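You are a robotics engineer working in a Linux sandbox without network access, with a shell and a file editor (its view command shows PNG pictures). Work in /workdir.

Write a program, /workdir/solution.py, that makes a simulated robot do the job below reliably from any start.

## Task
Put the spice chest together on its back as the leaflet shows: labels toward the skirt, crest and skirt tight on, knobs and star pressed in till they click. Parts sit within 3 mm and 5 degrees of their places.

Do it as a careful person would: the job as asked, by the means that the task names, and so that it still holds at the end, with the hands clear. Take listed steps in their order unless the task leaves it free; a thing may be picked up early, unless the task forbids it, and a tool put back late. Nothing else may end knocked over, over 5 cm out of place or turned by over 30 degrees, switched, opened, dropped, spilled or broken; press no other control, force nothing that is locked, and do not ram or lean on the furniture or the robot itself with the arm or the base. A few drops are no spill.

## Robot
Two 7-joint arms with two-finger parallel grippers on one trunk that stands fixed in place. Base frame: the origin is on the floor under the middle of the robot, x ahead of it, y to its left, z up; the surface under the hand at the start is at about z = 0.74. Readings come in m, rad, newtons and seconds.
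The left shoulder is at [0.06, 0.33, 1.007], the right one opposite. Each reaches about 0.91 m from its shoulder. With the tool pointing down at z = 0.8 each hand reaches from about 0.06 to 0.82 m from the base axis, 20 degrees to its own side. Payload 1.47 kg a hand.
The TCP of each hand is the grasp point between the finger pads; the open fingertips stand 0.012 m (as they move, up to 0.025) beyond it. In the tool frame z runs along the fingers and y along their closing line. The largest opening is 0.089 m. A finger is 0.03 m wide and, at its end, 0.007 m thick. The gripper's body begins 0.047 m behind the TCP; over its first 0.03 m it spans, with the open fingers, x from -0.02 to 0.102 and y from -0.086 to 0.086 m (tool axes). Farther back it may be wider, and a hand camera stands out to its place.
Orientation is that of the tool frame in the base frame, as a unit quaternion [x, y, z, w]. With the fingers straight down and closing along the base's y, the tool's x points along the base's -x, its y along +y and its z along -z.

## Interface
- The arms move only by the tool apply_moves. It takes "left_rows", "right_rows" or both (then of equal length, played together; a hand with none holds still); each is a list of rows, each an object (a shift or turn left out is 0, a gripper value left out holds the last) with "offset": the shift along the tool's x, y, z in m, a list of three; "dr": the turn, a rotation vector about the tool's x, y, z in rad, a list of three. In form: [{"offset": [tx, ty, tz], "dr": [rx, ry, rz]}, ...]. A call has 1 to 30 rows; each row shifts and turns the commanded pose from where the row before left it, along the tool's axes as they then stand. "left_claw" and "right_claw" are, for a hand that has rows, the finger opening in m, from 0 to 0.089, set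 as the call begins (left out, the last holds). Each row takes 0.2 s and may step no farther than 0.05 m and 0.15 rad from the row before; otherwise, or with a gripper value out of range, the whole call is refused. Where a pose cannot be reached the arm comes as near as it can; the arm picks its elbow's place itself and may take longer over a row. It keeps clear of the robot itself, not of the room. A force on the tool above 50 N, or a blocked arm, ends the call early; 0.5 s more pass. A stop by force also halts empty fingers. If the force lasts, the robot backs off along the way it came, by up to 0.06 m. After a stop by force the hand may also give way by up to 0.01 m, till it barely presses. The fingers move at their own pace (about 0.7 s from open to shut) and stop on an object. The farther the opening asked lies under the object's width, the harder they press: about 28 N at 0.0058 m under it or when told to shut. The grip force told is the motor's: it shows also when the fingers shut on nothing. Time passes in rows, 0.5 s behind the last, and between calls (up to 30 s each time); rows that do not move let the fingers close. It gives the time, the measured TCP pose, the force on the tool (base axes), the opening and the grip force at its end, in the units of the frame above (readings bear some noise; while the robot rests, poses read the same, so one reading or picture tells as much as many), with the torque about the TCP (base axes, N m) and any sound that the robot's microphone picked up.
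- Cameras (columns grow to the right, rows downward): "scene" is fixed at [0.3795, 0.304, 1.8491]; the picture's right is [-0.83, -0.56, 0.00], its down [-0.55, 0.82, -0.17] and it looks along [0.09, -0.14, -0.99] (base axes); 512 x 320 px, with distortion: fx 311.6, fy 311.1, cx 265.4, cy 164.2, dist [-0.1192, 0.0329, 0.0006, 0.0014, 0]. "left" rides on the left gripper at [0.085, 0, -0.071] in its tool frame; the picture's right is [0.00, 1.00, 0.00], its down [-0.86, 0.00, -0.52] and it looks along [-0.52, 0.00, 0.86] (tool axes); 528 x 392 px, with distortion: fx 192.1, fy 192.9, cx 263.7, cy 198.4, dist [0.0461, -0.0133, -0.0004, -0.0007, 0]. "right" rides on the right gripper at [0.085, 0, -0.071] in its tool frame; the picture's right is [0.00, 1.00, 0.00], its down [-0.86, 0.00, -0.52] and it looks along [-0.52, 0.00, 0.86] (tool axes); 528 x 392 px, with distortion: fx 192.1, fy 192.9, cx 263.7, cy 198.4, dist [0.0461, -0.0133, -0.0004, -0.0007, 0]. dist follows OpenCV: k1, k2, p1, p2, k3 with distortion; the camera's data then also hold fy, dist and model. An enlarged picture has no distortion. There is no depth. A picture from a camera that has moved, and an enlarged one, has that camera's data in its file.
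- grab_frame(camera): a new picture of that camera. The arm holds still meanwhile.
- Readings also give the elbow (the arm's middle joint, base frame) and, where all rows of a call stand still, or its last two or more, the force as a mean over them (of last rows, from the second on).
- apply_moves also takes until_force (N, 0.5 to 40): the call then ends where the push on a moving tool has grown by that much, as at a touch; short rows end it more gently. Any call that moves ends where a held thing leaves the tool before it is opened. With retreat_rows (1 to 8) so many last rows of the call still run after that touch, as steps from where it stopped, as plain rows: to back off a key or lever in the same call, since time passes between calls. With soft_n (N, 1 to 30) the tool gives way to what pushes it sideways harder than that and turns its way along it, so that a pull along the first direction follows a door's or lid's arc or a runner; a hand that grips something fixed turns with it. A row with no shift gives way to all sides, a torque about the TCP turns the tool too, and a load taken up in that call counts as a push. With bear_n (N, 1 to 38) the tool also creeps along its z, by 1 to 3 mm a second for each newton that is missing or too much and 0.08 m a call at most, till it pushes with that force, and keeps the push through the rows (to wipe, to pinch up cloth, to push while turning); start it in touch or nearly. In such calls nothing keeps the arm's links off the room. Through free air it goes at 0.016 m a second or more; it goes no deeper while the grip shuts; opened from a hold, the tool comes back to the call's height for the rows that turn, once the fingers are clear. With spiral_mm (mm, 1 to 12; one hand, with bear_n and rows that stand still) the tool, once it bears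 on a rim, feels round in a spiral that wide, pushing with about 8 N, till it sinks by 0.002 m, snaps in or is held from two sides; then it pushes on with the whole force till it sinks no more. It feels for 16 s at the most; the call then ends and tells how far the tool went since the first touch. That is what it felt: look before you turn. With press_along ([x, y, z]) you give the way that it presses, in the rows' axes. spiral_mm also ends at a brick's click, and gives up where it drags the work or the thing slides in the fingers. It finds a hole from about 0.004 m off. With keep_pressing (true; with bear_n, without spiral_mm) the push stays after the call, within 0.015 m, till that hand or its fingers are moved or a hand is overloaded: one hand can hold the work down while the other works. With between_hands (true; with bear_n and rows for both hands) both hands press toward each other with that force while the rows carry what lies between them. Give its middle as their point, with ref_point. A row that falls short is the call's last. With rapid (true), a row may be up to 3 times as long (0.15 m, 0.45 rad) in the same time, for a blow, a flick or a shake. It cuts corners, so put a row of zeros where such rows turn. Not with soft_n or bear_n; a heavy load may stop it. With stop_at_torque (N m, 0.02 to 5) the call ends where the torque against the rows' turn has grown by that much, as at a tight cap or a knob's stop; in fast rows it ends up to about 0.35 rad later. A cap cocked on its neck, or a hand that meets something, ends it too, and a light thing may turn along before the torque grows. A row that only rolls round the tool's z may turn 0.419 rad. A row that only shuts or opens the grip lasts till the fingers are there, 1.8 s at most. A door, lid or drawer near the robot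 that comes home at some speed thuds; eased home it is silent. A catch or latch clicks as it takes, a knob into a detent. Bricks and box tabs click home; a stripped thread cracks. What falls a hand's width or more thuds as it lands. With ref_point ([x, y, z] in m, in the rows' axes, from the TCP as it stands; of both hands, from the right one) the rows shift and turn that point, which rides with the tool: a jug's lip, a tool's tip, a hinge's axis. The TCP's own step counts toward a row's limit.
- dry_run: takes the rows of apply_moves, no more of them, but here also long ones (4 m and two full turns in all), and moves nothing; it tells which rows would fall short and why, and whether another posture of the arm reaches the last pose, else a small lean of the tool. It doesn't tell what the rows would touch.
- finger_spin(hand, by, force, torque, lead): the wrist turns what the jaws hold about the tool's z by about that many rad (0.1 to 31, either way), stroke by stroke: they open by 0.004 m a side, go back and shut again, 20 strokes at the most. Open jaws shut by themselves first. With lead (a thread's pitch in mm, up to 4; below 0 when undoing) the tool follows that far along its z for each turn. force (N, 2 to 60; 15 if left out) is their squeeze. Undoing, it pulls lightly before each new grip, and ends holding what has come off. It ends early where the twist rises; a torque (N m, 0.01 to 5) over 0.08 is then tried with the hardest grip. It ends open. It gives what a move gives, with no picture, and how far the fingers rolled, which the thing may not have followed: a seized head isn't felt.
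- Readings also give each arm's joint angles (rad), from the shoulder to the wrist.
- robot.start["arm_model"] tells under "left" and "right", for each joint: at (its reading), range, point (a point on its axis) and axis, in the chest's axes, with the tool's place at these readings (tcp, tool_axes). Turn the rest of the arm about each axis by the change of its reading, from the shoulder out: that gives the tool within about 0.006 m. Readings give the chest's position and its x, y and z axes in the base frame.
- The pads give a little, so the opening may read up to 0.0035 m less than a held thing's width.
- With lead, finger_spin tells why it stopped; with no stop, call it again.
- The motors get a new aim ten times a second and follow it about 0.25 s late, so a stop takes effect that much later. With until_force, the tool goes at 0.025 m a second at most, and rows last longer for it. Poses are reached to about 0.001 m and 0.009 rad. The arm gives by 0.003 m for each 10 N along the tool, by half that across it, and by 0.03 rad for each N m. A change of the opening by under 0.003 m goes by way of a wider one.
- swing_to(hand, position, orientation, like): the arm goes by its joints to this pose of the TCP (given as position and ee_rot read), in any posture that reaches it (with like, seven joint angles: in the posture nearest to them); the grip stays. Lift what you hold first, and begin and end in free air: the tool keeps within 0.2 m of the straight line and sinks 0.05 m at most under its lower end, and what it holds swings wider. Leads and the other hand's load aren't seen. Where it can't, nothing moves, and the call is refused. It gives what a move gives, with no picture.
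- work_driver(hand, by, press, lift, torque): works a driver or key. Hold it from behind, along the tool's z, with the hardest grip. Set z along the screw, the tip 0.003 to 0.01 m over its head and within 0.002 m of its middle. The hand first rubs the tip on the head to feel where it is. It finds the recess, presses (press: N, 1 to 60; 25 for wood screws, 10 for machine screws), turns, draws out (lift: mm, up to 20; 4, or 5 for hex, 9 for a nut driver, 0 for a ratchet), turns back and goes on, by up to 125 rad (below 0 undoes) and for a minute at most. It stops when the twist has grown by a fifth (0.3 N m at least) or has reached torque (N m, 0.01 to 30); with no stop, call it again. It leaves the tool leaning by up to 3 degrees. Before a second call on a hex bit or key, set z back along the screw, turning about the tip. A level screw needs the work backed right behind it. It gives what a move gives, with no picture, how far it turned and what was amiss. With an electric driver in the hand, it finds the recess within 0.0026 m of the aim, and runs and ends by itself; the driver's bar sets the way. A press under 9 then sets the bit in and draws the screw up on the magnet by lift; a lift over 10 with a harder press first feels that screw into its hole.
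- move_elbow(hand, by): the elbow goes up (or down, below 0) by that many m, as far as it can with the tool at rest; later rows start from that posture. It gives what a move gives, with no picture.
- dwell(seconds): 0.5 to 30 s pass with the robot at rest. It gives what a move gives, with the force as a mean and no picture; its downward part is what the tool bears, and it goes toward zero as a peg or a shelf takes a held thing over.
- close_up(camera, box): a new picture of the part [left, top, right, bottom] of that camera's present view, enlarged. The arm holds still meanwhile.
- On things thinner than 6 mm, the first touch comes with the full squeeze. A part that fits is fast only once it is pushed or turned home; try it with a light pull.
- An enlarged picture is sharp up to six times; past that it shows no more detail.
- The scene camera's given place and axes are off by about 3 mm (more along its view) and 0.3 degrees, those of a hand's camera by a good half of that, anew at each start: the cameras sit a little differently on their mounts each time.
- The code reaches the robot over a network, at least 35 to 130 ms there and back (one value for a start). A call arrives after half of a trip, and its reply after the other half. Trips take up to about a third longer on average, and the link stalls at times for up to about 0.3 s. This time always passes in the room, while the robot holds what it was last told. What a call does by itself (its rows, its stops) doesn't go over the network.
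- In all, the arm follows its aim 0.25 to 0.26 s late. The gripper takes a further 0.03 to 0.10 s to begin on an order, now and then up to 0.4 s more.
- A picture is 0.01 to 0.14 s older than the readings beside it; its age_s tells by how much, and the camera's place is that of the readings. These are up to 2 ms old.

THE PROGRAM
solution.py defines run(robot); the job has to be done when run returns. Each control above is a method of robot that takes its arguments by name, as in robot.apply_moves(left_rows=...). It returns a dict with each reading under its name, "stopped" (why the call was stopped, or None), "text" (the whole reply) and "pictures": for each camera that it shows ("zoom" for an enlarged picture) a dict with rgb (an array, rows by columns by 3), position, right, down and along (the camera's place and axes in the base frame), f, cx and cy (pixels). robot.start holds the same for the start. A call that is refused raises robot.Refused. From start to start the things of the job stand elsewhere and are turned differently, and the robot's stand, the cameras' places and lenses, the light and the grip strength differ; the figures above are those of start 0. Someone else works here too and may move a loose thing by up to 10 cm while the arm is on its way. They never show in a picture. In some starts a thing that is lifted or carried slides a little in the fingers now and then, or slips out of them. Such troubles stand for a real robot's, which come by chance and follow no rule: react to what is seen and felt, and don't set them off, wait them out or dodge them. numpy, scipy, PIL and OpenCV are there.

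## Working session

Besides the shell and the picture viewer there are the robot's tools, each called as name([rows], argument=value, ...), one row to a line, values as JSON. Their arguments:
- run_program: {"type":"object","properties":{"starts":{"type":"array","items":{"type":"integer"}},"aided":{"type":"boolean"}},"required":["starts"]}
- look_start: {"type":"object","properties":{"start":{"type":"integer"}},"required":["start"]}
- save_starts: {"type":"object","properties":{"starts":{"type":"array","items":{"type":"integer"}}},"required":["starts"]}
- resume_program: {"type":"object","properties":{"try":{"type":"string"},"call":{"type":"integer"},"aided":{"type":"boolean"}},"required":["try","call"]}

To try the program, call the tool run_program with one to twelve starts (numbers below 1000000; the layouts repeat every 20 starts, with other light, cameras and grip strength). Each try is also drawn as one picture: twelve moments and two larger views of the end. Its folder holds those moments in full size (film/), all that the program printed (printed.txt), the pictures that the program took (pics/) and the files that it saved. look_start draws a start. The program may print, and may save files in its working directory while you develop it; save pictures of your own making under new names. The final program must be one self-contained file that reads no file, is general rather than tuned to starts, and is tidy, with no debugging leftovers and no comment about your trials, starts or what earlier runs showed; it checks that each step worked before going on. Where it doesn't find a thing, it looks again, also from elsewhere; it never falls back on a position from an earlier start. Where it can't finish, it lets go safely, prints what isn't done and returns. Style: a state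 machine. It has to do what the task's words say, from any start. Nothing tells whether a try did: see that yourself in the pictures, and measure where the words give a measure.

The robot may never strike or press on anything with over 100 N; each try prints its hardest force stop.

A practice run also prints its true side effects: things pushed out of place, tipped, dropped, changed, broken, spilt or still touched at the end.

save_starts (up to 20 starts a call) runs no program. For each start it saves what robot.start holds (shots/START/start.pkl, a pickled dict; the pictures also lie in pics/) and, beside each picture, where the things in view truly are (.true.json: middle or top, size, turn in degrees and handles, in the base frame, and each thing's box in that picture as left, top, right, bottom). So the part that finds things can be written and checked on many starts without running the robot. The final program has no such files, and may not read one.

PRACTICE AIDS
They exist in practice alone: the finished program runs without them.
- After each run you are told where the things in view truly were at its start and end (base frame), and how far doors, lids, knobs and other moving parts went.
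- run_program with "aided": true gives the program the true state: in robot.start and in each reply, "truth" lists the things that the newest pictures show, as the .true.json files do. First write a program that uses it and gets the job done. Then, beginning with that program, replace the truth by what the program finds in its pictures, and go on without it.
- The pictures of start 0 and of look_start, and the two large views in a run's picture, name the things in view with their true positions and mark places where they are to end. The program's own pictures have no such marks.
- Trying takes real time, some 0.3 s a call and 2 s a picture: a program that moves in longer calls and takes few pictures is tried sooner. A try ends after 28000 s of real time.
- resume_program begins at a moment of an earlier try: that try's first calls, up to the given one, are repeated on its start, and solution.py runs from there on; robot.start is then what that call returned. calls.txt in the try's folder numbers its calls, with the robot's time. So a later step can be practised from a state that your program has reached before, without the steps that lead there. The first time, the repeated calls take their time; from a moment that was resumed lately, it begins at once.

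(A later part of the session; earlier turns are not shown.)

```bash
cd /workdir; cat src/80_job*
```

```text
# ---------------------------------------------------------------------------------------------
# The job
# ---------------------------------------------------------------------------------------------

class State(enum.Enum):
    """Each state is handled by the method of Job that has its name, which returns the next state."""
    SURVEY = 'look over the whole table'
    SEARCH = 'look round one place'
    CHOOSE = 'decide what comes next'
    APPROACH = 'go over a part and look at it'
    GRIP = 'grip it and lift it'
    CARRY = 'take it over its next place and look at both'
    PLACE = 'put it in or down, and let go'
    CHECK = 'see that it is where it should be'
    PRESS = 'press it home from above'
    PUSH = 'push a board onto the case'
    INSPECT = 'look over the finished chest'
    RECOVER = 'get clear after a setback'
    STOP = 'let go and stand clear'


class Job:
    """The state machine."""

    PATIENCE = 14       # setbacks with one part before the job is given up

    def __init__(self, robot):
        self.rig, self.scene = Rig(robot), Scene()
        self.pilot, self.planner = Pilot(self.rig, self.scene), Planner(self.scene, self.rig.arms)
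        scene = self.scene
        self.steps = [[scene.long], scene.shorts, scene.boards, scene.drawers, [scene.star], scene.knobs]
        self.done, self.pressed = set(), set()
        self.setbacks = collections.Counter()
        self.surveys = self.looks = self.case_moves = 0
        self.squared_up = False
        self.part, self.goals, self.must_stop, self.stance = None, [], False, None
        self.focus = None       # where to search

    def run(self):
        state = State.SURVEY
        while state is not State.STOP:
            try:
                state = getattr(self, state.name.lower())()
            except (Setback, self.rig.robot.Refused) as setback:
                state = self.note(setback, State.RECOVER)
        self.stop()

    def note(self, setback, state):
        """Counts a setback; goes on with that state unless there were too many."""
        print(f'{self.part.name if self.part else "table"}: {setback}')
        self.setbacks[self.part] += 1
        return state if self.setbacks[self.part] <= self.PATIENCE else State.STOP

    # Where the parts belong

    def board_seat(self, board):
        return turn(Z, 0 if board is self.scene.crest else np.pi) @ shift(y=CASE_SIDE)

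    def board_offset(self, board):
        """How a board lies off its seat: along the case, away from it, and turned."""
        return untwist(inverse(self.scene.case.frame @ self.board_seat(board)) @ board.frame)[[0, 1, 5]]

    def lined_up(self, board):
        if board.frame is None:
            return False
        along, gap, angle = self.board_offset(board)
        return abs(along) < 12 * MM and -6 * MM < gap < 65 * MM and abs(angle) < 8 * DEG

    def seats(self, part):
        """The free spots in which a part may end."""
        scene = self.scene
        if part in scene.boards:
            return [Spot(self.board_seat(part) @ shift(y=gap), scene.case, cost=5 * (gap - BOARD_GAPS[0]))
                    for gap in BOARD_GAPS]
        if part is scene.star:
            seat = Spot(shift(0, 28.5 * MM, BOARD_THICKNESS - PEG), scene.crest, PEG, 4 * MM, open_side=Y)
            return [seat] if scene.crest in self.done else []
        if part in scene.knobs:
            return [Spot(shift(0, 4 * MM, DRAWER_HEIGHT - PEG), drawer, PEG, 4 * MM) for drawer in scene.drawers
                    if drawer in self.done and drawer.guests in ([], [part])]
        if part in scene.drawers:
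            row, column = divmod(scene.drawers.index(part), 3)
            locals_, drop = [shift((column - 1) * CELL_X, (1 - 2 * row) * CELL_Y)], 27 * MM
        elif part in scene.shorts:
            taken = [other.local[0, 3] for other in scene.shorts if other in self.done]
            locals_ = [shift(x) @ turn(Z, np.pi / 2) for x in (-GROOVE, GROOVE) if all(x * t < 0 for t in taken)]
            drop = 27 * MM
        else:
            locals_, drop = [np.eye(4)], 0
        return [Spot(raised(local, CASE_FLOOR), scene.case, CASE_TOP - CASE_FLOOR, drop) for local in locals_]

    # Finding things

    def survey(self):
        scene, views = self.scene, []
        for arm in self.rig.lookers:
            own = self.pilot.survey(arm, self.surveys)
            if not self.surveys:
                calibrate(arm.lens, own)
            views += own
        if not self.surveys:
            scene.map_table(views)
            scene.hunt_lost(views)
            scene.adjust(views, [arm.lens for arm in self.rig.arms])
            scene.map_table(views)
        scene.review(views)
        self.surveys += 1
        self.adopt(views)
        return self.resume()

    def search(self):
        known = self.scene.standing()
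        views = self.pilot.look_round(np.r_[self.focus[:2], TABLE + 0.02])
        self.scene.review(views, self.focus + np.array([[-0.17], [0.17]]))
        self.adopt(views)
        wanted = known + [self.scene.case] + [self.part] * (self.part is not None)
        return State.SURVEY if any(thing.frame is None for thing in wanted) else self.resume()

    def adopt(self, views):
        """The part that was last handled may be in its place after all."""
        part = self.part
        if part is None or part is self.scene.case or part.host or part.held:
            return
        found = part.frame
        for spot in self.seats(part):
            if spot.depth and spot.host.frame is not None:
                part.put(spot.local, spot.host)
                near = found is not None and lean(found) < 0.2 and norm(found[:2, 3] - part.frame[:2, 3]) < 7 * MM
                if near or self.proud(part, views) is not None:
                    return
        part.put(found)

    def resume(self):
        if self.rig.holder is None:
            return State.CHOOSE
        self.orient()
        if any(goal.host and goal.host.frame is None for goal in self.goals):
            return self.note('its place is not to be seen', State.SURVEY)
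        return State.CARRY

    def lost(self, thing, why):
        """Forgets where a thing is, to search round where it was."""
        self.focus = thing.middle
        self.done.discard(thing)
        thing.put(None)
        return self.note(why, State.SEARCH)

    def misses(self, thing, views):
        """Notes the exact pose of a thing, and with the case that of its boards. Returns a state if it isn't there."""
        scene, before = self.scene, thing.frame
        if not scene.confirm(thing, views):
            self.focus = thing.middle
            return self.note(f'the {thing.name} is not where it was', State.SEARCH)
        for board in self.done.intersection(scene.boards) if thing is scene.case else ():
            board.put(thing.frame @ inverse(before) @ board.frame)
            fit = scene.refit(board, views, least=0.5)
            if fit and fit.merit > CONVINCING:
                board.put(fit.frame)
        return None

    # Deciding

    def choose(self):
        scene = self.scene
        self.part, self.looks = None, 0
        if scene.case.frame is None or scene.long.frame is None:
            return self.note('the case or the long divider is not to be seen', State.SURVEY)
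        self.orient()
        self.done -= {board for board in scene.boards if not self.lined_up(board) or self.board_offset(board)[1] > 2.5 * MM}
        if 'pop' in self.rig.sounds:
            self.done -= set(scene.pegs)
        self.rig.sounds.clear()
        if self.case_is_free and (state := self.make_room()):
            return state
        self.reserve(scene.case.frame)
        for step in self.steps:
            parts = [part for part in step if part not in self.done]
            if parts:
                return self.begin(parts)
        return State.INSPECT

    @property
    def case_is_free(self):
        """Whether the case can still be lifted, and either side of it be taken for the top."""
        return not any(map(self.lined_up, self.scene.boards)) and not self.done & set(self.scene.drawers)

    def orient(self):
        """The case looks the same both ways round; a board that is on it tells which side is the top."""
        if self.scene.case.frame is not None and not self.scene.case.held and self.case_is_free:
            self.scene.case.turn_round()
            if self.case_is_free:
                self.scene.case.turn_round()

    def reserve(self, site):
        gaps = {board: 0 if board in self.done else BOARD_GAPS[-1] for board in self.scene.boards}
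        zones = [CASE_ZONE] + [zone for board, gap in gaps.items() for zone in self.planner.lane(board, gap)]
        self.planner.reserved = [(site, zone) for zone in zones]

    def make_room(self):
        """Sees to it that the case lies with room for both boards. Returns None once it does."""
        case = self.scene.case
        sites, staying = self.planner.sites()
        if self.case_moves >= 4:
            sites, staying = sites[staying], staying[staying]
        for site, stays in zip(sites[:40:4], staying[:40:4]):
            if stays:
                if apart(site, case.frame)[1] > 1:
                    case.turn_round()
                return None
            self.reserve(site)
            blockers = [thing for thing, blocks in self.planner.blockers(site, [CASE_ZONE]).items() if blocks]
            if any(self.take_on(thing, self.seats(thing), must_stop=True) for thing in blockers):
                return State.APPROACH
            if not blockers and self.take_on(case, [Spot(site)]):
                return State.APPROACH
        return None

    def begin(self, parts):
        """Takes on one of the parts of a step or, if none can be moved, something that is in the way."""
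        scene = self.scene
        known = sorted((part for part in parts if part.frame is not None), key=lambda part: norm(part.middle - scene.case.middle))
        for self.part in known:
            if self.part.host not in (None, *scene.fixtures):
                return State.PRESS
        in_the_way = []
        for part in known:
            if part in scene.boards:
                blocking = self.planner.blockers(scene.case.frame, self.planner.lane(part), scene.boards if self.lined_up(part) else [part])
                in_the_way += [thing for thing in blocking if blocking[thing]]
                if self.lined_up(part):
                    self.part = part
                    return State.PUSH
                if any(blocking.values()):
                    continue
            if self.take_on(part, self.seats(part)):
                return State.APPROACH
        for part in known:
            in_the_way += [other for other in scene.standing([part, scene.case, *scene.fixtures, *self.done])
                           if norm(other.middle - part.middle) < other.shape.radius + part.shape.radius + 0.04]
        if any(self.take_on(thing, self.seats(thing), must_stop=True) for thing in in_the_way):
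            return State.APPROACH
        self.part = (known or parts)[0]
        if not known:
            return self.note('it is not to be seen', State.SURVEY)
        self.focus = self.part.middle
        return self.note('there is no way to move it', State.SEARCH)

    def take_on(self, part, goals, must_stop=False):
        """Makes a part the one to be moved next, if there is a way."""
        self.part, self.goals, self.must_stop = part, goals, must_stop
        return self.plan()

    def plan(self):
        self.stance = self.planner.plan(self.part, self.goals, self.must_stop)
        return self.stance is not None

    # Moving a part

    def hover(self):
        """The pose from which the hand looks before it goes down."""
        stance = self.stance
        if self.part.held:
            return raised(stance.tool, stance.spot.depth + 0.028)
        return raised(stance.tool, self.over_the_top() + 0.025)

    def over_the_top(self):
        """How far the hand has to rise from its grip to have the fingertips above the part."""
        tips = place(self.stance.tool, Hand.at(self.stance.grip.width).finger_points)
        return self.part.corners[:, 2].max() - tips[:, 2].min()

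    def in_position(self, arm):
        distance, angle = apart(self.hover(), arm.aim)
        return self.stance.arm is arm and distance < 0.02 and angle < 0.35

    def look_again(self, state):
        """The picture has changed the plan: the hand goes where the new one begins."""
        self.looks += 1
        return state if self.looks % 4 else self.note('the plan keeps changing', state)

    def approach(self):
        scene, part, arm = self.scene, self.part, self.stance.arm
        self.pilot.travel(arm, self.hover(), self.stance.opening)
        view = arm.look(part.root.corners + np.array([[[-0.015]], [[0.015]]]))
        if part.host:
            if state := self.misses(part.root, [view]):
                return state
            with part.by_itself():
                fit = scene.refit(part, [view])
            if not (fit and fit.good):
                return self.lost(part, 'it is not where it was')
            part.put(inverse(part.host.frame) @ fit.frame, part.host)
        elif not scene.identify(part, [view]):
            return self.lost(part, 'it is not where it was')
        if not self.plan():
            return self.note('there is no way to move it as it lies', State.CHOOSE)
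        return State.GRIP if self.in_position(arm) else self.look_again(State.APPROACH)

    def grip(self):
        part, stance, arm = self.part, self.stance, self.stance.arm
        above = arm.reachable(raised(stance.tool, self.over_the_top() + 5 * MM))[0]
        blocked = arm.feel([above, stance.tool], 5, claw=stance.opening)
        if not blocked or arm.tool[2, 3] < stance.tool[2, 3] + 2 * MM:
            arm.grip(0)
        if not arm.feels(stance.grip.width):
            self.planner.shunned[stance.grip, arm] = self.planner.shunned.get((stance.grip, arm), 0) + 0.2
            arm.grip(stance.opening)
            raise Setback('the fingers met something on the way' if blocked else 'the fingers did not close on it')
        miss = (inverse(stance.tool) @ arm.tool)[:3, 3] * (1, 0, 1)
        upward = stance.spot.frame[:3, 2] if part.host else Z
        self.done.discard(part)
        self.pressed.discard(part)
        arm.take(part, Grip(stance.grip.tool @ pose(miss), stance.grip.width))
        self.case_moves += part is self.scene.case
        arm.glide(pose(0.022 * upward) @ arm.aim, 0.04)
        return State.CARRY

    def see_hold(self, arm):
        """Checks that the part is still held, and notes how it sits in the fingers."""
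        if not arm.feels(arm.hold.width):
            raise Setback('it is no longer held as it was')
        fit = self.scene.fit_in_hand(self.part, arm.look(self.part.corners + np.array([[[-0.01]], [[0.01]]])), arm.tool)
        if fit.good:
            arm.take(self.part, Grip(inverse(fit.frame) @ arm.tool, arm.hold.width))

    def carry(self):
        arm = self.rig.holder
        if not self.plan():
            self.must_stop = not self.must_stop
            raise Setback('there is no way to put it down')
        self.pilot.travel(arm, self.hover())
        self.see_hold(arm)
        host = self.stance.spot.host
        if host and (state := self.misses(host.root, [arm.look()])):
            return state
        if not self.plan():
            raise Setback('there is no way to put it down')
        return State.PLACE if self.in_position(arm) else self.look_again(State.CARRY)

    def place(self):
        part, stance, arm, spot = self.part, self.stance, self.stance.arm, self.stance.spot
        self.rig.sounds.clear()
        self.must_stop = True       # should it not go in, it is put down and gripped anew
        if spot.depth:
            self.insert(arm, stance)
        else:
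            arm.feel([raised(stance.tool, 0.015), raised(stance.tool, stance.lift - 1.5 * MM)], 4)
            if arm.tool[2, 3] > stance.tool[2, 3] + 8 * MM:
                raise Setback('it met something on the way down')
        arm.grip(stance.opening)
        arm.take(None, None)
        part.put(*((spot.local @ stance.twin, spot.host) if spot.depth else (spot.frame @ stance.twin,)))
        arm.rise(self.over_the_top() - stance.lift + 0.03)
        return State.CHECK

    def insert(self, arm, stance):
        """Lowers the held part into its host, as far as the fingers can go with it."""
        spot, snug, racking = stance.spot, self.part in self.scene.dividers, stance.spot.host is self.scene.rack

        def lower(heights, force, speed=0.025):
            """Goes down to these heights over the spot, or till it meets that force; tells the height reached."""
            if arm.feel(raised(stance.tool, np.array(heights)), force, speed):
                arm.aim = raised(stance.tool, arm.tool[2, 3] - stance.tool[2, 3])
            return arm.tool[2, 3] - stance.tool[2, 3]

        leeway = 9 * MM if snug else 4.5 * MM
        met = lower([spot.depth + 12 * MM, spot.depth + 1.5 * MM], 5) > spot.depth + leeway + 2 * MM
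        if met and not (racking or self.clicked):
            raise Setback('it met something above its place')
        if snug and not racking:
            arm.rock(spot.frame[:3, :3], 2.2 * MM, 7 * MM)
            lower([spot.depth - 12 * MM], 5, 0.012)
            if abs(arm.torque @ arm.tool[:3, 1]) > 0.14:
                raise Setback('one end is caught on the rim')
            self.see_host(arm)
        force, speed = 12 if racking else 9 if snug else 5, 0.025 if spot.depth > PEG else 0.008
        for size in (1.5 * MM, 2.5 * MM, 2.5 * MM, None):
            if self.clicked or lower([stance.lift or -1 * MM], force, speed) < stance.lift + leeway or self.clicked:
                break
            if size is None:
                raise Setback('it does not go in')
            arm.rock(spot.frame[:3, :3], size, 3 * MM)
        if not (snug or self.clicked):
            self.see_host(arm)

    def see_host(self, arm):
        """Makes sure that the host is still under the hand."""
        root = self.stance.spot.host.root
        fit = self.scene.refit(root, [arm.look()])
        if fit and fit.merit < 0.6 and not self.clicked:
            raise Setback(f'the {root.name} is not under it')

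    def check(self):
        scene, part, views = self.scene, self.part, [self.rig.active.look()]
        if part.host is None:
            if part in scene.boards:
                scene.confirm(scene.case, views)
            return State.CHOOSE if scene.identify(part, views) else self.lost(part, 'it did not stay where it was put')
        if state := self.misses(part.root, views):
            return state
        if not self.clicked:
            proud = self.proud(part, views)
            if proud is None:
                proud = self.proud(part, self.pilot.look_round(part.middle, 0.18))
            if proud is None:
                return self.lost(part, 'it is not in its place')
            if part.host in scene.fixtures:
                return State.CHOOSE
            if part not in self.pressed and (proud > 3 * MM or part in scene.pegs):
                return State.PRESS
        self.done.add(part)
        return State.CHOOSE

    def proud(self, part, views):
        """How far a part stands above its seat; None if it isn't in it, or is turned in it."""
        with part.by_itself():
            fit = self.scene.refit(part, views, slack=SEATED)
        if not (fit and fit.good):
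            return None
        offset = untwist(inverse(part.frame) @ fit.frame)
        turned = abs(offset[5]) > 4 * DEG and part not in self.scene.knobs
        return None if norm(offset[:2]) > 3.5 * MM or turned else offset[2]

    @property
    def clicked(self):
        """Whether the part in hand is a peg that has been heard to take."""
        return self.part in self.scene.pegs and bool(self.rig.sounds) and self.rig.sounds[-1] != 'pop'

    def press(self):
        scene, part = self.scene, self.part
        tilts = np.radians(either_way(0, 15, 30, 45))
        touches = product(shift(z=part.kind.shape.corners[:, 2].max()), round_the_clock(12), DOWN,
                          turn(Y, tilts) @ shift(x=14 * MM * np.sign(tilts), z=-fingertip(0)))
        ways = part.frame @ shift(z=np.array([0.005, 0.03])) @ touches[:, None]
        arm, way = Surroundings(scene).best_way(self.rig.arms, ways)
        touch = inverse(part.frame) @ raised(way[0], -0.005)
        self.pilot.travel(arm, way[1], 0)
        if state := self.misses(part.root, [arm.look()]):
            return state
        home = part.frame @ touch
        arm.feel(raised(home, 0.012), 3)
        for force in (5, 10):
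            arm.feel(raised(home, -0.012), force, 0.012)
            if self.clicked:
                break
        height = arm.tool[2, 3] - home[2, 3]
        arm.rise(0.035 - height)
        arm.grip(Arm.WIDEST / 2)
        if abs(height) > 3 * MM and not self.clicked:
            return self.note('it did not go home', State.CHECK)
        self.pressed.add(part)
        return State.CHECK

    def push(self):
        scene, board = self.scene, self.part

        def ways():
            along, gap, _ = self.board_offset(board)
            behind = board.kind.grips[0].width + np.array([gap + 24 * MM, gap + 24 * MM, 10.5 * MM])
            points = shift(along * np.array([1, 1, 0.5]), behind, fingertip(0) + np.array([0.045, 3.5 * MM, 3.5 * MM]))
            return scene.case.frame @ self.board_seat(board) @ points @ (turn(Z, [[np.pi / 2], [-np.pi / 2]]) @ DOWN)

        arm, way = Surroundings(scene, [board]).best_way(self.rig.arms, ways())
        if state := self.see_board(arm):
            return state
        if not self.lined_up(board):
            return self.note('it no longer lies before its place', State.CHOOSE)
        way = min(ways(), key=lambda other: apart(other[0], way[0])[1])
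        self.pilot.travel(arm, way[0])
        if arm.feel(way[1], 5) and arm.tool[2, 3] > way[1, 2, 3] + 3 * MM:
            raise Setback('the fingers met something behind it')
        arm.feel(way[2], 14)
        back = pose(8 * MM * unit(way[1, :3, 3] - way[2, :3, 3])) @ arm.aim
        arm.glide([back, raised(back, 0.03)], 0.06)
        board.put(scene.case.frame @ self.board_seat(board))
        if state := self.see_board(arm):
            return state
        along, gap, angle = self.board_offset(board)
        if abs(along) > 2.5 * MM or gap > 1.5 * MM or abs(angle) > 1.5 * DEG:
            return self.note('it is not tight on', State.CHOOSE)
        self.done.add(board)
        return State.CHOOSE

    def see_board(self, arm):
        """Looks at case and board from over their joint. Returns the next state if one of them is gone."""
        case, board = self.scene.case, self.part
        joint = case.frame @ self.board_seat(board)
        tools = joint @ shift(0, 0.01, 0.145) @ turn(Z, np.radians([0, -45, -90, -135, 180])) @ DOWN
        self.pilot.travel(arm, Surroundings(self.scene).best_way([arm], tools[:, None])[1][0], 0)
        view = arm.look(np.r_[case.corners, board.corners])
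        return self.misses(case, [view]) or self.misses(board, [view])

    # The end

    def inspect(self):
        scene = self.scene
        if not self.squared_up:
            self.squared_up = True
            self.done -= set(scene.boards)
            return State.CHOOSE
        views = self.pilot.look_round(scene.case.middle, 0.22)
        for thing in scene.case, *scene.boards:
            if state := self.misses(thing, views):
                return state
        for self.part in scene.boards:
            if self.board_offset(self.part)[1] > 1.5 * MM:
                self.done.discard(self.part)
                return self.note('it is no longer tight on', State.CHOOSE)
        for self.part in scene.drawers + scene.pegs:
            if self.proud(self.part, views) is None:
                self.squared_up = False
                return self.lost(self.part, 'it is no longer in its place')
        return State.STOP

    def recover(self):
        arm = self.rig.holder
        if arm and arm.width < arm.hold.width - 5 * MM:
            arm.take(None, None)
            arm.grip(Arm.WIDEST / 2)
            return self.lost(self.part, 'it has slipped out of the fingers')
        for arm in self.rig.arms:
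            if arm.tool[2, 3] < TABLE + 0.15:
                arm.rise(0.05)
        if self.part is None or self.part.frame is None:
            return State.SURVEY
        self.focus = self.part.middle
        return State.SEARCH

    def stop(self):
        def trying():
            return contextlib.suppress(Setback, self.rig.robot.Refused)

        if arm := self.rig.holder:
            with trying():
                if self.take_on(arm.load, [], must_stop=True):
                    self.pilot.travel(arm, self.hover())
            with trying():
                arm.feel(raised(arm.aim, -0.3), 4)
            with trying():
                arm.grip(arm.width + GRIP_ROOM)
            arm.take(None, None)
        for arm in self.rig.arms:
            with trying():
                self.pilot.park(arm)
        undone = [part.name for step in self.steps for part in step if part not in self.done]
        print('Not done: ' + ', '.join(undone) if undone else 'The spice chest is put together.')


def run(robot):
    Job(robot).run()
```

```bash
cd /workdir; cat src/00_head.py src/10_geometry.py src/50_arm.py src/55_parts.py
```

```text
"""Assembles the spice chest on its back, in the order of the leaflet.

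The program is a state machine (class Job). It surveys the table with the hand cameras, fits a
model of every part to the pictures, and then places one part after the other. Each step looks
again before it grips and before it lets go, and is checked before the next one begins.

Units are metres, radians and newtons. A pose is a 4 x 4 matrix in the robot's base frame.
"""
import collections
import contextlib
import enum
import itertools
import re
from dataclasses import dataclass, field
from typing import NamedTuple

import cv2
import numpy as np
from scipy import ndimage
from scipy.optimize import least_squares
from scipy.spatial import ConvexHull
from scipy.spatial.transform import Rotation

MM = 0.001
DEG = np.pi / 180
TABLE = 0.74
X, Y, Z = np.eye(3)


# ---------------------------------------------------------------------------------------------
# Geometry
# ---------------------------------------------------------------------------------------------

def pose(position=(0, 0, 0), rotation=np.eye(3)):
    """Pose or poses from positions (..., 3) and rotation matrices (..., 3, 3)."""
    position, rotation = np.asarray(position, float), np.asarray(rotation, float)
    result = np.zeros(np.broadcast_shapes(position.shape[:-1], rotation.shape[:-2]) + (4, 4))
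    result[..., :3, :3], result[..., :3, 3], result[..., 3, 3] = rotation, position, 1
    return result


def shift(x=0.0, y=0.0, z=0.0):
    return pose(np.stack(np.broadcast_arrays(x, y, z), -1))


def turn(axis, angle):
    """Pose or poses that turn about a unit axis through the origin."""
    angle = np.asarray(angle, float)[..., None, None]
    cross = np.cross(np.eye(3), axis)
    return pose(rotation=np.eye(3) + np.sin(angle) * cross + (1 - np.cos(angle)) * cross @ cross)


def twist(vector):
    """Pose or poses from six numbers: a shift and a rotation vector."""
    vector = np.asarray(vector, float)
    rotation = Rotation.from_rotvec(vector[..., 3:].reshape(-1, 3)).as_matrix()
    return pose(vector[..., :3], rotation.reshape(vector.shape[:-1] + (3, 3)))


def untwist(frame):
    vector = Rotation.from_matrix(frame[..., :3, :3].reshape(-1, 3, 3)).as_rotvec()
    return np.concatenate([frame[..., :3, 3], vector.reshape(frame.shape[:-2] + (3,))], -1)


def inverse(frame):
    back = np.swapaxes(frame[..., :3, :3], -1, -2)
    return pose(-(back @ frame[..., :3, 3:])[..., 0], back)


def rotate(frame, vectors):
    return vectors @ np.swapaxes(frame[..., :3, :3], -1, -2)


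def place(frame, points):
    """Points (n, 3) of a frame, or of many frames, in the frame's parent."""
    return rotate(frame, points) + frame[..., None, :3, 3]


def product(*stacks):
    """All products of one pose from each stack, as one stack."""
    result = np.eye(4)[None]
    for stack in stacks:
        result = (result[:, None] @ np.reshape(stack, (1, -1, 4, 4))).reshape(-1, 4, 4)
    return result


def norm(vectors):
    return np.linalg.norm(vectors, axis=-1)


def unit(vectors):
    return vectors / np.maximum(norm(vectors), 1e-12)[..., None]


def wrap(angle):
    return (angle + np.pi) % (2 * np.pi) - np.pi


def round_the_clock(count):
    return turn(Z, np.arange(count) * 2 * np.pi / count)


def raised(frame, height):
    return shift(z=height) @ frame


def apart(a, b):
    """Distance and angle between poses."""
    trace = np.einsum('...ij,...ij->...', a[..., :3, :3], b[..., :3, :3])
    return norm(a[..., :3, 3] - b[..., :3, 3]), np.arccos(np.clip((trace - 1) / 2, -1, 1))


def lean(frame):
    """Angle between a frame's z axis and the vertical."""
    return np.arccos(np.clip(frame[..., 2, 2], -1, 1))


DOWN = turn(X, np.pi)


# ---------------------------------------------------------------------------------------------
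# The robot
# ---------------------------------------------------------------------------------------------

class Setback(Exception):
    """A step didn't go as it should; the state machine takes stock and tries again."""


class Arm:
    """One arm: its latest readings, the pose that it was last told to take, and its plain moves."""

    WIDEST = 0.089
    ROW_TIME = 0.2

    def __init__(self, rig, side, start):
        self.rig, self.side = rig, side
        self.chain = Chain(start, side)
        self.lens = Lens()
        self.load = self.hold = None
        self.read(start)
        self.aim = self.tool
        self.mounts = [inverse(self.tool) @ View(start['pictures'][side], self.lens).given]
        self.mount = self.mounts[0]

    def read(self, reply):
        side = self.side
        self.tool = pose(reply[side + '_position'], Rotation.from_quat(reply[side + '_ee_rot']).as_matrix())
        self.joints = np.array(reply[side + '_joint angles'])
        self.width = reply[side + '_grip_width']
        self.force = np.array(reply[side + '_ft_force'])
        self.torque = np.array(reply[side + '_torque'])
        self.carry_along()

    def carry_along(self):
        if self.load:
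            self.load.put(self.tool @ inverse(self.hold.tool))

    def take(self, thing, hold):
        """Notes what is held now, and how; with None, that nothing is."""
        if self.load:
            self.load.held = False
        self.load, self.hold = thing, hold
        if thing:
            thing.held = True
            self.carry_along()

    def feels(self, width):
        """Whether the fingers have closed on something that wide."""
        return max(width - 4.5 * MM, 2 * MM) < self.width < width + 3.5 * MM

    def reachable(self, target):
        """The target, leaned outward and drawn in no more than the arm needs, and the posture for it."""
        outward = unit((target[:3, 3] - self.chain.shoulder) * (1, 1, 0))
        steps = np.arange(24)
        tried = (pose(target[:3, 3] - np.outer(np.maximum(steps - 9, 0) * 0.012, outward))
                 @ turn(np.cross(outward, Z), np.minimum(steps, 9) * 1.5 * DEG) @ pose(rotation=target[:3, :3]))
        joints, good = self.chain.solve(tried)
        if not good.any():
            return target, joints[0]
        return tried[good.argmax()], joints[good.argmax()]

    def line(self, targets, speed, turning=0.6):
        """The poses, one for each row, on the straight way to the target, or from target to target."""
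        path = self.aim[None]
        for target in np.reshape(targets, (-1, 4, 4)):
            step = untwist(inverse(path[-1]) @ target)
            count = max(1, int(np.ceil(max(norm(step[:3]) / speed, norm(step[3:]) / turning) / self.ROW_TIME)))
            path = np.r_[path, path[-1] @ twist(np.outer(np.arange(1, count + 1) / count, step))]
        return path[1:]

    def play(self, path, claw=None, **options):
        """Goes through the poses. Tells why it was stopped, if it was."""
        if claw is not None:
            options[self.side + '_claw'] = float(np.clip(claw, 0, self.WIDEST))
        for first in range(0, len(path), 30):
            poses = np.concatenate([[self.aim], path[first:first + 30]])
            steps = untwist(inverse(poses[:-1]) @ poses[1:]).round(7)
            rows = [{'offset': step[:3].tolist(), 'dr': step[3:].tolist()} for step in steps]
            reply = self.rig.call('apply_moves', **{self.side + '_rows': rows}, **options)
            self.aim = self.tool if reply['stopped'] or 'out of reach' in reply['text'] else poses[-1]
            distance, angle = apart(self.aim, poses[-1])
            if reply['stopped'] or distance > 5 * MM or angle > 0.04:
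                return reply['stopped'] or 'out of reach'
        return None

    def glide(self, target, speed=0.15, claw=None):
        """Goes straight through free air."""
        stopped = self.play(self.line(target, speed), claw)
        if stopped:
            raise Setback(f'the {self.side} arm was stopped: {stopped}')

    def feel(self, target, force, speed=0.025, claw=None):
        """Goes straight and slowly till it meets that force. Tells whether it was stopped."""
        return bool(self.play(self.line(target, speed, 0.3), claw, until_force=force))

    def rise(self, height, claw=None):
        self.glide(self.reachable(raised(self.aim, height))[0], claw=claw)

    def rock(self, axes, size, descent):
        """Goes down a little while it sways across and along, so that an edge finds its way past a rim."""
        share = np.arange(1, 25) / 24
        sway = np.c_[0.6 * size * np.sin(8 * np.pi * share), size * np.sin(6 * np.pi * share), 0 * share] @ axes.T
        return bool(self.play(pose(sway - np.outer(share, descent * Z)) @ self.aim, until_force=18))

    def grip(self, width):
        self.play(self.aim[None], claw=width)

    def swing(self, target, joints):
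        """Goes by the joints. Tells whether the robot took the order."""
        orientation = Rotation.from_matrix(target[:3, :3]).as_quat()
        try:
            reply = self.rig.call('swing_to', hand=self.side, position=target[:3, 3].tolist(),
                                  orientation=orientation.tolist(), like=joints.tolist())
        except self.rig.robot.Refused:
            return False
        self.aim = self.tool if reply['stopped'] else target
        if reply['stopped']:
            raise Setback(f'the {self.side} arm was stopped: {reply["stopped"]}')
        return True

    def view(self, picture):
        """A view from a picture of this hand's camera, whose place tells the tool's pose more finely."""
        view = View(picture, self.lens)
        if len(self.mounts) < 30:
            self.mounts.append(inverse(self.tool) @ view.given)
            self.mount = self.mounts[0] @ twist(untwist(inverse(self.mounts[0]) @ np.array(self.mounts)).mean(0))
        self.tool = view.given @ inverse(self.mount)
        self.carry_along()
        view.hands = [(Hand.at(arm.width), arm.tool) for arm in self.rig.arms]
        view.loads = {arm.load: arm.load.frame for arm in self.rig.arms if arm.load}
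        return view

    def look(self, points=None):
        """A new view; enlarged round the points, if that is worth while."""
        if points is not None:
            whole = View(self.rig.start['pictures'][self.side], self.lens)
            whole.given = self.tool @ self.mount
            pixels, inside = whole.project(np.reshape(points, (-1, 3)))
            if inside.any():
                pixels = np.clip(pixels, 0, whole.size)
                half = max(np.max((np.ptp(pixels, axis=0) / 2 + 8) / whole.size), 0.13) * whole.size
                if half[0] < 0.42 * whole.size[0]:
                    middle = np.clip((pixels.min(0) + pixels.max(0)) / 2, half, whole.size - half)
                    corners = np.r_[middle - half, middle + half].round().astype(int).tolist()
                    return self.view(self.rig.robot.close_up(camera=self.side, box=corners)['pictures']['zoom'])
        return self.view(self.rig.robot.grab_frame(camera=self.side)['pictures'][self.side])


class Rig:
    """The robot with its two arms."""

    def __init__(self, robot):
        self.robot, self.start = robot, robot.start
        self.sounds, self.active = [], None
        self.arms = self.left, self.right = [Arm(self, side, robot.start) for side in ('left', 'right')]

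    def call(self, control, **arguments):
        reply = getattr(self.robot, control)(**arguments)
        for arm in self.arms:
            arm.read(reply)
        for line in reply['text'].splitlines():
            if line.startswith('heard'):
                self.sounds += re.findall(r'snap|click|pop', line)
        return reply

    @property
    def holder(self):
        return next((arm for arm in self.arms if arm.load), None)

    @property
    def lookers(self):
        """The arms that may go and look: a hand that holds something is not sent aside for the other."""
        return [self.holder] if self.holder else self.arms

    def other(self, arm):
        return self.right if arm is self.left else self.left


# ---------------------------------------------------------------------------------------------
# The parts, and how they can be gripped
# ---------------------------------------------------------------------------------------------

@dataclass(eq=False)
class Grip:
    """The tool's pose in a part's frame, the width between the pads, and the price of using it."""
    tool: np.ndarray
    width: float
    cost: float = 0.0


def pinches(point, width, yaws, tilts, depth, side=0, cost=0.0):
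    """Grips round a point that lies so deep behind the fingertips and so far off their middle (mm, degrees)."""
    tools = product(pose(np.multiply(point, MM)), turn(Z, np.radians(yaws)), DOWN, turn(Y, np.radians(tilts)),
                    shift(side * MM, 0, depth * MM - fingertip(width * MM)))
    return [Grip(tool, width * MM, cost) for tool in tools]


def either_way(*angles):
    return sorted({sign * angle for angle in angles for sign in (-1, 1)})


@dataclass(eq=False)
class Kind:
    """What parts of one sort have in common."""
    shape: Shape
    symmetry: int = 1               # it looks the same in so many turns about its z axis
    tumbles: tuple = ()             # other ways to lie than upright: degrees about its x, after a turn about its z
    grips: tuple = ()
    give: tuple = (Z, 0)            # closing fingers may turn it about this axis by up to so many degrees
    steady: tuple = (0,)            # the ways to lie in which it may be put down on the table

    def __post_init__(self):
        self.twins = round_the_clock(self.symmetry)
        rests = np.array([turn(X, tilt * DEG) @ turn(Z, spin * DEG) for tilt, spin in ((0, 0), *self.tumbles)])
        self.rests = shift(z=-place(rests, self.shape.corners)[..., 2].min(-1)) @ rests


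def drawer_kind(colour):
    grips = pinches((0, 0, 25), 55.8, (90, 270), either_way(135, 180), 10, cost=0.45)
    for width, yaws, cost in (50, (0, 180), 0), (60, (90, 270), 0.05):
        grips += pinches((0, 0, 62), width, yaws, either_way(0, 15, 30), 12, cost=cost)
        grips += pinches((0, 0, 62), width, yaws, either_way(0, 15, 30, 45, 60, 75, 90), 5, cost=cost + 0.15)
    return Kind(drawer_shape(colour), tumbles=((88, 0), (88, 90), (88, 180), (88, 270), (180, 0)), grips=grips,
                give=(Z, 20), steady=(0, 1, 2))


def knob_kind():
    tilts = np.arange(-165, 181, 15)
    grips = pinches((0, 0, 20), 19.1, 0, 0, 8.5)
    for side, depth in itertools.product((0, -9, 9), (6.5, 4)):
        grips += pinches((0, 0, 20), 19.1, 0, tilts, depth, side, 0.01 * abs(side) + 0.04 * (8.5 - depth))
    return Kind(knob_shape(), 12, ((72, 0), (90, 0), (137, 0), (180, 0)), grips, steady=(1, 2, 3))


def star_kind():
    grips = (pinches((0, 2, 14), 37.9, (0, 180), 0, 4) + pinches((0, 2, 17), 37.9, (0, 180), (-15, 0, 15), 3.5, cost=0.1)
             + pinches((0, 2, 15), 37.9, (0, 180), either_way(30, 45, 60, 90, 120, 135, 150, 180), 6, cost=0.4))
    return Kind(star_shape(), 5, ((28.5, 0), (90, 0), (180, 0)), grips, (Z, 8), (1, 2))


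def board_kind(outline, marks=()):
    apex = outline[0][1]
    grips = pinches((0, apex / 2, 8), apex, (0, 180), 0, 5.5) + pinches((0, apex / 2, 10), apex, (0, 180), (-15, 15), 3.5, cost=0.2)
    return Kind(board_shape(outline, marks), grips=grips, give=(Z, 10))


def divider_kind(shape, depth):
    grips = pinches((0, 0, 56 - depth / 2), 6, (0, 180), (-15, 0, 15), depth / 2)
    return Kind(shape, 2, ((90, 0),), grips, (X, 9), ())


def case_kind():
    return Kind(case_shape(), 2, grips=pinches((0, 57.5, 45), 14.8, (0, 180), (-15, 0, 15), 15))


class Thing:
    """Something on the table. One that sits in a host is part of the host's shape and moves with it."""

    def __init__(self, name, kind):
        self.name, self.kind = name, kind
        self.host, self.local, self.guests = None, None, []
        self.held = False
        self.shapes = {frozenset(): kind.shape}

    @property
    def root(self):
        return self.host.root if self.host else self

    @property
    def frame(self):
        """Its pose, or None while that isn't known."""
        if self.host is None:
            return self.local
        return None if self.root.local is None else self.host.frame @ self.local

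    @property
    def shape(self):
        key = frozenset((guest.shape, guest.local.tobytes()) for guest in self.guests)
        if key not in self.shapes:
            self.shapes[key] = self.kind.shape.joined([(guest.shape, guest.local) for guest in self.guests])
        return self.shapes[key]

    @property
    def middle(self):
        return place(self.frame, self.shape.middle[None])[0]

    @property
    def corners(self):
        return place(self.frame, self.shape.corners)

    def put(self, local, host=None):
        """Notes its pose: in the host's frame if it has one."""
        if self.host:
            self.host.guests.remove(self)
        if host:
            host.guests.append(self)
        self.host, self.local = host, local

    def turn_round(self):
        """Takes the other end of a symmetric thing for its front; nothing really moves."""
        half = turn(Z, np.pi)
        self.local = self.local @ half
        for guest in self.guests:
            guest.local = half @ guest.local

    @contextlib.contextmanager
    def by_itself(self):
        """For a while it doesn't count as part of its host."""
        local, host = self.local, self.host
        self.put(self.frame)
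        try:
            yield
        finally:
            self.put(local, host)
```

```bash
cd /workdir; cat src/60_scene.py src/70_pilot.py
```

```text
# ---------------------------------------------------------------------------------------------
# The scene: what stands where
# ---------------------------------------------------------------------------------------------

class Relief:
    """Maps of the table, seen from above."""

    CELL = 2 * MM
    CORNER = np.array([0.05, -0.8])
    SIZE = (560, 880)

    @classmethod
    def cells(cls, points):
        index = ((points[..., :2] - np.float32(cls.CORNER)) / np.float32(cls.CELL) + 0.5).astype(np.int32)
        return np.clip(index[..., 0], 0, cls.SIZE[0] - 1), np.clip(index[..., 1], 0, cls.SIZE[1] - 1)

    @classmethod
    def points(cls, window, height):
        """The points of those cells that two slices pick."""
        x, y = [cls.CORNER[i] + np.arange(cls.SIZE[i])[window[i]] * cls.CELL for i in (0, 1)]
        return np.stack(np.broadcast_arrays(x[:, None], y, height), -1)

    @classmethod
    def window(cls, points, margin=0.0, stride=1):
        low, high = cls.cells(points.min(0) - margin), cls.cells(points.max(0) + margin)
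        return tuple(slice(a, b + 1, stride) for a, b in zip(low, high))

    @classmethod
    def grown(cls, heights, margin):
        size = 2 * round(margin / cls.CELL) + 1
        return cv2.dilate(heights, cv2.getStructuringElement(cv2.MORPH_ELLIPSE, (size, size)))

    @classmethod
    def depth(cls, heights, points):
        """How far the deepest of each set of points lies under the heights."""
        return (heights[cls.cells(points)] - points[..., 2]).max(-1)

    @classmethod
    def inside(cls, mask):
        """How far each cell lies inside the mask."""
        return cv2.distanceTransform(np.uint8(mask), cv2.DIST_L2, 5) * cls.CELL


LEVEL = np.array([6, 6, 0.3, 0.5, 0.5, 80]) * MM
SEATED = np.array([1.2, 1.2, 5, 30, 30, 50]) * MM
MOUNTED = np.array([3, 3, 5, 5, 5, 5]) * MM
EVERYWHERE = np.array([[0.2, -0.6, 0], [1.02, 0.8, 0]])


class Scene:
    """The things of the job, and the table that they stand on."""

    def __init__(self):
        self.rack = Thing('rack', Kind(rack_shape()))
        self.stand = Thing('peg board', Kind(stand_shape()))
        self.case = Thing('case', case_kind())
        self.long = Thing('long divider', divider_kind(long_divider_shape(), 30))
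        short, knob = divider_kind(short_divider_shape(), 21), knob_kind()
        self.shorts = [Thing('short divider', short) for _ in range(2)]
        self.crest = Thing('crest', board_kind(CREST_OUTLINE, [hole(0, 28.5, 16, 5)]))
        self.skirt = Thing('skirt', board_kind(SKIRT_OUTLINE))
        self.drawers = [Thing(colour + ' drawer', drawer_kind(colour))
                        for colour in ('red', 'yellow', 'green', 'blue', 'cream', 'brown')]
        self.star = Thing('star', star_kind())
        self.knobs = [Thing('knob', knob) for _ in range(6)]
        self.dividers, self.boards, self.pegs = [self.long, *self.shorts], [self.crest, self.skirt], [self.star, *self.knobs]
        self.fixtures = [self.rack, self.stand]
        self.things = [self.case, self.rack, self.stand, *self.drawers, *self.boards, *self.dividers, *self.pegs]
        for divider, slot in zip(self.dividers, RACK_SLOTS):
            divider.put(shift(0, slot * MM, 8 * MM), self.rack)
        self.bare = self.off_table = None
        self.unknown = np.full(Relief.SIZE, TABLE, np.float32)
        self.patches = {}

    def standing(self, but=()):
        """The things that stand by themselves at a known place."""
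        return [thing for thing in self.things
                if thing.host is None and thing.frame is not None and not thing.held and thing not in but]

    def patch(self, thing):
        """The window of the maps that a thing covers, and the heights of its top there."""
        key = thing.shape, thing.frame.tobytes()
        if self.patches.get(thing, (None,))[0] != key:
            window = Relief.window(thing.corners, Relief.CELL)
            back = inverse(thing.frame)
            origins = place(back, Relief.points(window, TABLE + 1))
            depths = thing.shape.pierce(origins, -back[:3, 2], 0.5 * MM).min(-1)
            self.patches[thing] = key, window, TABLE + 1 - depths
        return self.patches[thing][1:]

    def heights(self, but=()):
        heights = np.full(Relief.SIZE, TABLE, np.float32)
        for thing in self.standing(but):
            window, top = self.patch(thing)
            heights[window] = np.maximum(heights[window], top)
        return heights

    def map_table(self, views):
        """Finds the bare table top. What stands behind it, like the leaflet, is taken to rise steeply."""
        points = Relief.points(np.s_[::2, ::2], TABLE)
        votes, voters = 0, 0
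        for sight in self.sights(None, views):
            agreement, telling = sight.agreement(points, COLOUR['table'])
            weight = telling * norm(points - sight.eye) ** -4
            votes, voters = votes + weight * (agreement > 0.3), voters + weight
        seen = cv2.resize(cv2.blur(np.float32(votes > 0.55 * voters), (5, 5)), Relief.SIZE[::-1]) > 0.6
        covered = Relief.grown(self.heights(), 10 * MM) > TABLE
        ground = Relief.inside(Relief.inside(~(seen | covered)) < 25 * MM) > 25 * MM
        patches = ndimage.label(Relief.inside(ground) > 15 * MM)[0]
        self.bare = ground & (Relief.inside(patches != np.bincount(patches[patches > 0]).argmax()) < 25 * MM)
        outline = cv2.convexHull(cv2.findNonZero(np.uint8(self.bare)))
        self.off_table = Relief.inside(cv2.fillConvexPoly(np.ones(Relief.SIZE, np.uint8), outline, 0))
        rows = np.arange(Relief.SIZE[0])[:, None]
        behind = np.maximum.accumulate(np.where(Relief.inside(self.bare) > 0, rows, -1))
        rise = np.maximum(2.1 * (rows - behind) * Relief.CELL * (behind >= 0), 0.4 * Relief.inside(~self.bare))
        front = np.median(self.bare.argmax(0)[self.bare.any(0)])
        self.unknown = np.float32(TABLE + np.minimum(rise, 0.28) * (rows > front))

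    def sights(self, thing, views):
        others = {other: other.frame for other in self.standing()}
        return [Sight(view, [(other.shape, frame) for other, frame in {**others, **view.loads}.items() if other is not thing])
                for view in views]

    @staticmethod
    def clearest(sights, shape, frame, least=0.25):
        """The sights, three at most, that show most of a shape in that pose, and at least that share of it."""
        points = place(frame, shape.faces[::5, 0])
        shown = np.array([sight.lookup(points)[2].mean() for sight in sights])
        worth = shown ** 2 / np.array([norm(sight.eye - points.mean(0)) for sight in sights])
        return [sights[i] for i in np.argsort(-worth)[:3] if shown[i] > least and worth[i] > 0.4 * worth.max()]

    def refit(self, thing, views, frame=None, slack=LEVEL, least=0.06):
        """Fits a thing near to where it should be. None if the views don't show that place."""
        frame = thing.frame if frame is None else frame
        sights = self.clearest(self.sights(thing, views), thing.shape, frame, least)
        return fit_edges(thing.shape, frame, sights, np.eye(3), slack) if sights else None

    def likely_places(self, thing, sights, region, count):
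        """Points on the table, or on other things, round which the views show the thing's colour."""
        shape = thing.shape
        stride = int(np.clip(shape.radius / 5 / Relief.CELL, 1, 6))
        window = Relief.window(region, 0, stride)
        floor = cv2.erode(self.heights([thing]), np.ones((5, 5), np.uint8))[window]
        tints = {COLOUR[piece.shape.colour] for piece in [thing, *thing.guests]}
        blur, blobs = 0.3 * shape.radius / (stride * Relief.CELL), []
        for height in np.unique(place(thing.kind.rests, shape.heart[None])[:, 0, 2].round(2)):
            points = Relief.points(window, floor + height)
            votes, weights = 0, 0
            for sight in sights:
                agreement, telling = np.max([sight.agreement(points, tint) for tint in tints], 0)
                weight = norm(points - sight.eye) ** -3
                votes, weights = votes + weight * agreement, weights + weight * telling
            share = np.float32(np.clip(votes / (weights + 10), 0, 1))
            blobs.append(cv2.GaussianBlur(share, (0, 0), blur) - cv2.GaussianBlur(share, (0, 0), 2.2 * blur))
        blob = np.max(blobs, 0) * np.interp(self.off_table[window], (0.015, 0.04, 0.15), (1, 0.3, 0))
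        peaks = (blob == ndimage.maximum_filter(blob, int(5 * blur))) & (blob > 0.02)
        return Relief.points(window, floor)[peaks][np.argsort(-blob[peaks])[:count]]

    def fit_at(self, thing, sights, point, enough=CONVINCING):
        """The best fit of a thing that lies in any way round a point of some level surface."""
        shape, kind = thing.shape, thing.kind
        rests = pose(-place(kind.rests, shape.heart[None])[:, 0] * (1, 1, 0)) @ kind.rests
        sights = self.clearest(sights, shape, pose(point) @ rests[0])
        if not sights:
            return Fit(pose(point))
        step = 0.2 * shape.radius
        offsets = np.arange(-2, 3) * step
        places = pose(point) @ shift(offsets[:, None], offsets).reshape(-1, 4, 4)
        fits = []
        for i, rest in enumerate(rests):
            span = 2 * np.pi / (kind.symmetry if i == 0 and not thing.guests else 1)
            poses = product(places, turn(Z, np.arange(0, span - 0.01, 20 * DEG)), rest)
            frames = match_colours(shape, poses, sights, np.eye(3), [0, 1, 5], 0.7 * step, 4 if i == 0 else 2)
            fits += [fit_edges(shape, frame, sights, np.eye(3), LEVEL) for frame in frames]
            if max(fit.merit for fit in fits) > enough:
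                break
        return max(fits, key=lambda fit: fit.merit)

    def hunt(self, things, views, region=EVERYWHERE):
        """Looks for things of one kind in a region, and notes where they are."""
        sights = self.sights(things[0], views)
        fits = []
        for point in self.likely_places(things[0], sights, region, 2 * len(things) + 6):
            fits.append(self.fit_at(things[0], sights, point))
            if sum(fit.merit > CONVINCING for fit in fits) == len(things):
                break
        missing = list(things)
        for fit in sorted(fits, key=lambda fit: -fit.merit):
            taken = any(norm(thing.frame[:3, 3] - fit.frame[:3, 3]) < thing.shape.radius
                        for thing in things if thing not in missing)
            if missing and fit.sure and not taken:
                missing.pop().put(fit.frame)

    def hunt_lost(self, views, region=EVERYWHERE):
        lost = [thing for thing in self.things if thing.host is None and thing.frame is None]
        for _, group in itertools.groupby(lost, lambda thing: thing.shape):
            self.hunt(list(group), views, region)

    def track(self, thing, views, least=0.06):
        """The best fit of a thing within a centimetre of where it should be. None if the views don't show that place."""
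        best = self.refit(thing, views, least=least)
        if best is None:
            return None
        for step in 7 * MM * np.array([X, Y, -X, -Y]):
            fit = self.refit(thing, views, thing.frame @ pose(step))
            if fit and fit.merit > best.merit + 0.02:
                best = fit
        return self.refit(thing, views, best.frame) or best

    def confirm(self, thing, views):
        """Tells whether the views show a thing about where it should be, and if so notes its exact pose."""
        fit = self.track(thing, views)
        if fit and fit.good:
            thing.put(fit.frame)
        return bool(fit and fit.good)

    def identify(self, thing, views):
        """Like confirm, but also tries the other ways in which the thing may lie about there."""
        best = self.track(thing, views)
        if best is None:
            return False
        if best.merit < CONVINCING or (thing.kind.tumbles and not thing.guests):
            heart = place(thing.frame, thing.shape.heart[None])[0]
            floor = max(thing.corners[:, 2].min(), TABLE)
            other = self.fit_at(thing, self.sights(thing, views), np.r_[heart[:2], floor], enough=np.inf)
            if other.sure and other.merit > best.merit + 0.02:
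                best = other
        if best.good:
            thing.put(best.frame)
        return best.good

    def review(self, views, region=EVERYWHERE):
        """Checks all things in a region against new views, and looks for those that aren't where they were."""
        for thing in self.standing():
            if np.all((region[0, :2] < thing.middle[:2]) & (thing.middle[:2] < region[1, :2])):
                fit = self.track(thing, views, 0.25)
                if fit:
                    thing.put(fit.frame if fit.good else None)
        self.hunt_lost(views, region)

    def adjust(self, views, lenses):
        """Refines how the cameras sit on their mounts, together with the poses of all things that they show."""
        things = self.standing()
        unknowns = [*lenses, *things]
        slack = np.ravel([MOUNTED] * len(lenses) + [LEVEL] * len(things))
        change = np.ravel([untwist(lens.error) for lens in lenses] + [np.zeros(6)] * len(things))
        for reach in (3 * MM, 2 * MM, 1.5 * MM):
            profiles, motions = [], []
            for thing in things:
                for sight in self.sights(thing, views):
                    if edges := sight.edge_profiles(thing.shape, thing.frame, reach):
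                        rows = np.zeros((len(edges.points), len(unknowns), 6))
                        rows[:, unknowns.index(thing)] = edges.motions(thing.middle, np.eye(3))
                        rows[:, unknowns.index(sight.view.lens)] = -edges.motions(sight.eye, sight.view.frame[:3, :3])
                        profiles.append(edges)
                        motions.append(rows.reshape(len(rows), -1))
            if not profiles:
                return
            step = Edges.join(profiles).settle(np.concatenate(motions), reach, slack, change)[0]
            change += step
            for unknown, own in zip(unknowns, step.reshape(-1, 6)):
                if unknown in lenses:
                    unknown.error = unknown.error @ twist(own)
                else:
                    unknown.put(about(unknown.middle, np.eye(3), own) @ unknown.frame)

    def fit_in_hand(self, thing, view, tool):
        """Fits a held thing, which may have slid down between the pads or, less likely, swivelled."""
        shape, axes, sights = thing.shape, tool[:3, :3], self.sights(thing, [view])
        slack = np.array([1.5, 0.5, 2, 8, 0.7 / shape.radius, 12]) * MM
        best, pads = Fit(thing.frame), tool[:3, 3] + 15 * MM * axes[:, 2]
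        for pitch in sorted(np.arange(-24, 25, 8) * DEG, key=abs):
            for slide in np.arange(0, 24, 3) * MM:
                start = about(pads, axes, [0, 0, 0, 0, pitch, 0]) @ raised(thing.frame, -slide)
                fit = fit_edges(shape, start, sights, axes, slack, (2.5 * MM, 1.2 * MM))
                if fit.pinned + fit.merit > best.pinned + best.merit + 0.1:
                    best = fit
            if best.good:
                break
        return best


# ---------------------------------------------------------------------------------------------
# Getting about
# ---------------------------------------------------------------------------------------------

SURVEY = {      # places of the hand cameras, with the heading of the hand in degrees
    'left': [(0.36, 0.46, 1.10, -135), (0.55, 0.22, 1.06, -90), (0.72, 0.17, 1.05, 0), (0.66, 0.42, 1.04, 0),
             (0.54, 0.50, 1.08, 80), (0.42, 0.20, 1.06, 125)],
    'right': [(0.36, -0.22, 1.08, 165), (0.60, 0.04, 1.06, 90), (0.70, -0.14, 1.04, 0), (0.58, -0.38, 1.06, -80),
              (0.46, -0.10, 1.06, -125)],
}
PARKED = {'left': shift(0.3, 0.5, 1.1) @ turn(Z, 40 * DEG) @ DOWN,
          'right': shift(0.3, -0.5, 1.1) @ turn(Z, -40 * DEG) @ DOWN}


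class Pilot:
    """Takes the hands through free air, over all that stands on the table, one hand at a time."""

    def __init__(self, rig, scene):
        self.rig, self.scene = rig, scene

    def park(self, arm):
        if apart(arm.aim, PARKED[arm.side])[0] > 0.05:
            self.cross(arm, PARKED[arm.side])

    def travel(self, arm, target, claw=None):
        self.park(self.rig.other(arm))
        self.cross(arm, target, claw)
        self.rig.active = arm

    def cross(self, arm, target, claw=None):
        """Rises as far as the way needs, goes over to the target, and comes down there."""
        hand = Hand.at(max(arm.width, claw or 0))
        bulk = np.r_[hand.finger_points[::2] + 5 * MM * Z, hand.palm_points]
        if arm.load:
            bulk = np.r_[bulk, place(inverse(arm.hold.tool), arm.load.shape.edges[:, 0])]
        heights = Relief.grown(np.maximum(self.scene.heights(), self.scene.unknown), 16 * MM)
        level = 0
        for _ in range(6):
            (first, start), (last, end) = [arm.reachable(raised(tool, max(level - tool[2, 3], 0)))
                                           for tool in (arm.aim, target)]
            path = arm.chain.forward(np.linspace(start, end, 25))[0]
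            lack = Relief.depth(heights, place(path, bulk)) + 12 * MM
            if lack.max() <= 0:
                break
            level = max((path[:, 2, 3] + lack)[lack > 0].max(), path[[0, -1], 2, 3].min() + lack.max()) + 5 * MM
        target = arm.reachable(target)[0]
        if apart(arm.aim, first)[0] > 3 * MM:
            arm.glide(first)
        if np.abs(end - arm.joints).max() < 0.5:
            arm.glide([last, target], claw=claw)
        elif not arm.swing(last, end):
            arm.glide([*arm.chain.forward(np.linspace(arm.joints, end, 16)[1:])[0], target], claw=claw)
        elif claw is not None or apart(last, target)[0] > 1 * MM:
            arm.glide(target, claw=claw)

    def survey(self, arm, round_number):
        """Views of that arm's side of the table; each round takes them from other places."""
        views = []
        for x, y, z, heading in SURVEY[arm.side]:
            aside = 0.04 * np.sin(np.array([2.0, 1.3]) * round_number)
            camera = shift(x - abs(aside[0]), y + aside[1], z) @ turn(Z, heading * DEG + 0.7 * np.sin(round_number)) @ DOWN
            self.travel(arm, camera @ pose(-arm.mount[:3, 3]))
            views.append(arm.look())
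        return views

    def look_round(self, point, distance=0.25):
        """Two views of a place from different sides."""
        cameras = product(pose(point), round_the_clock(12), DOWN, turn(Y, np.radians([-15, 0, 20, 40, 60])),
                          shift(z=-distance), turn(Y, -10 * DEG), turn(Z, np.pi / 2))
        views = []
        for _ in range(2):
            tools = cameras @ inverse(self.rig.left.mount)
            arm, way = Surroundings(self.scene).best_way(self.rig.lookers, tools[:, None], 0.06)
            self.travel(arm, way[0])
            views.append(arm.look())
            cameras = cameras[norm(cameras[:, :3, 3] - views[0].frame[:3, 3]) > 0.45 * distance]
        return views
```

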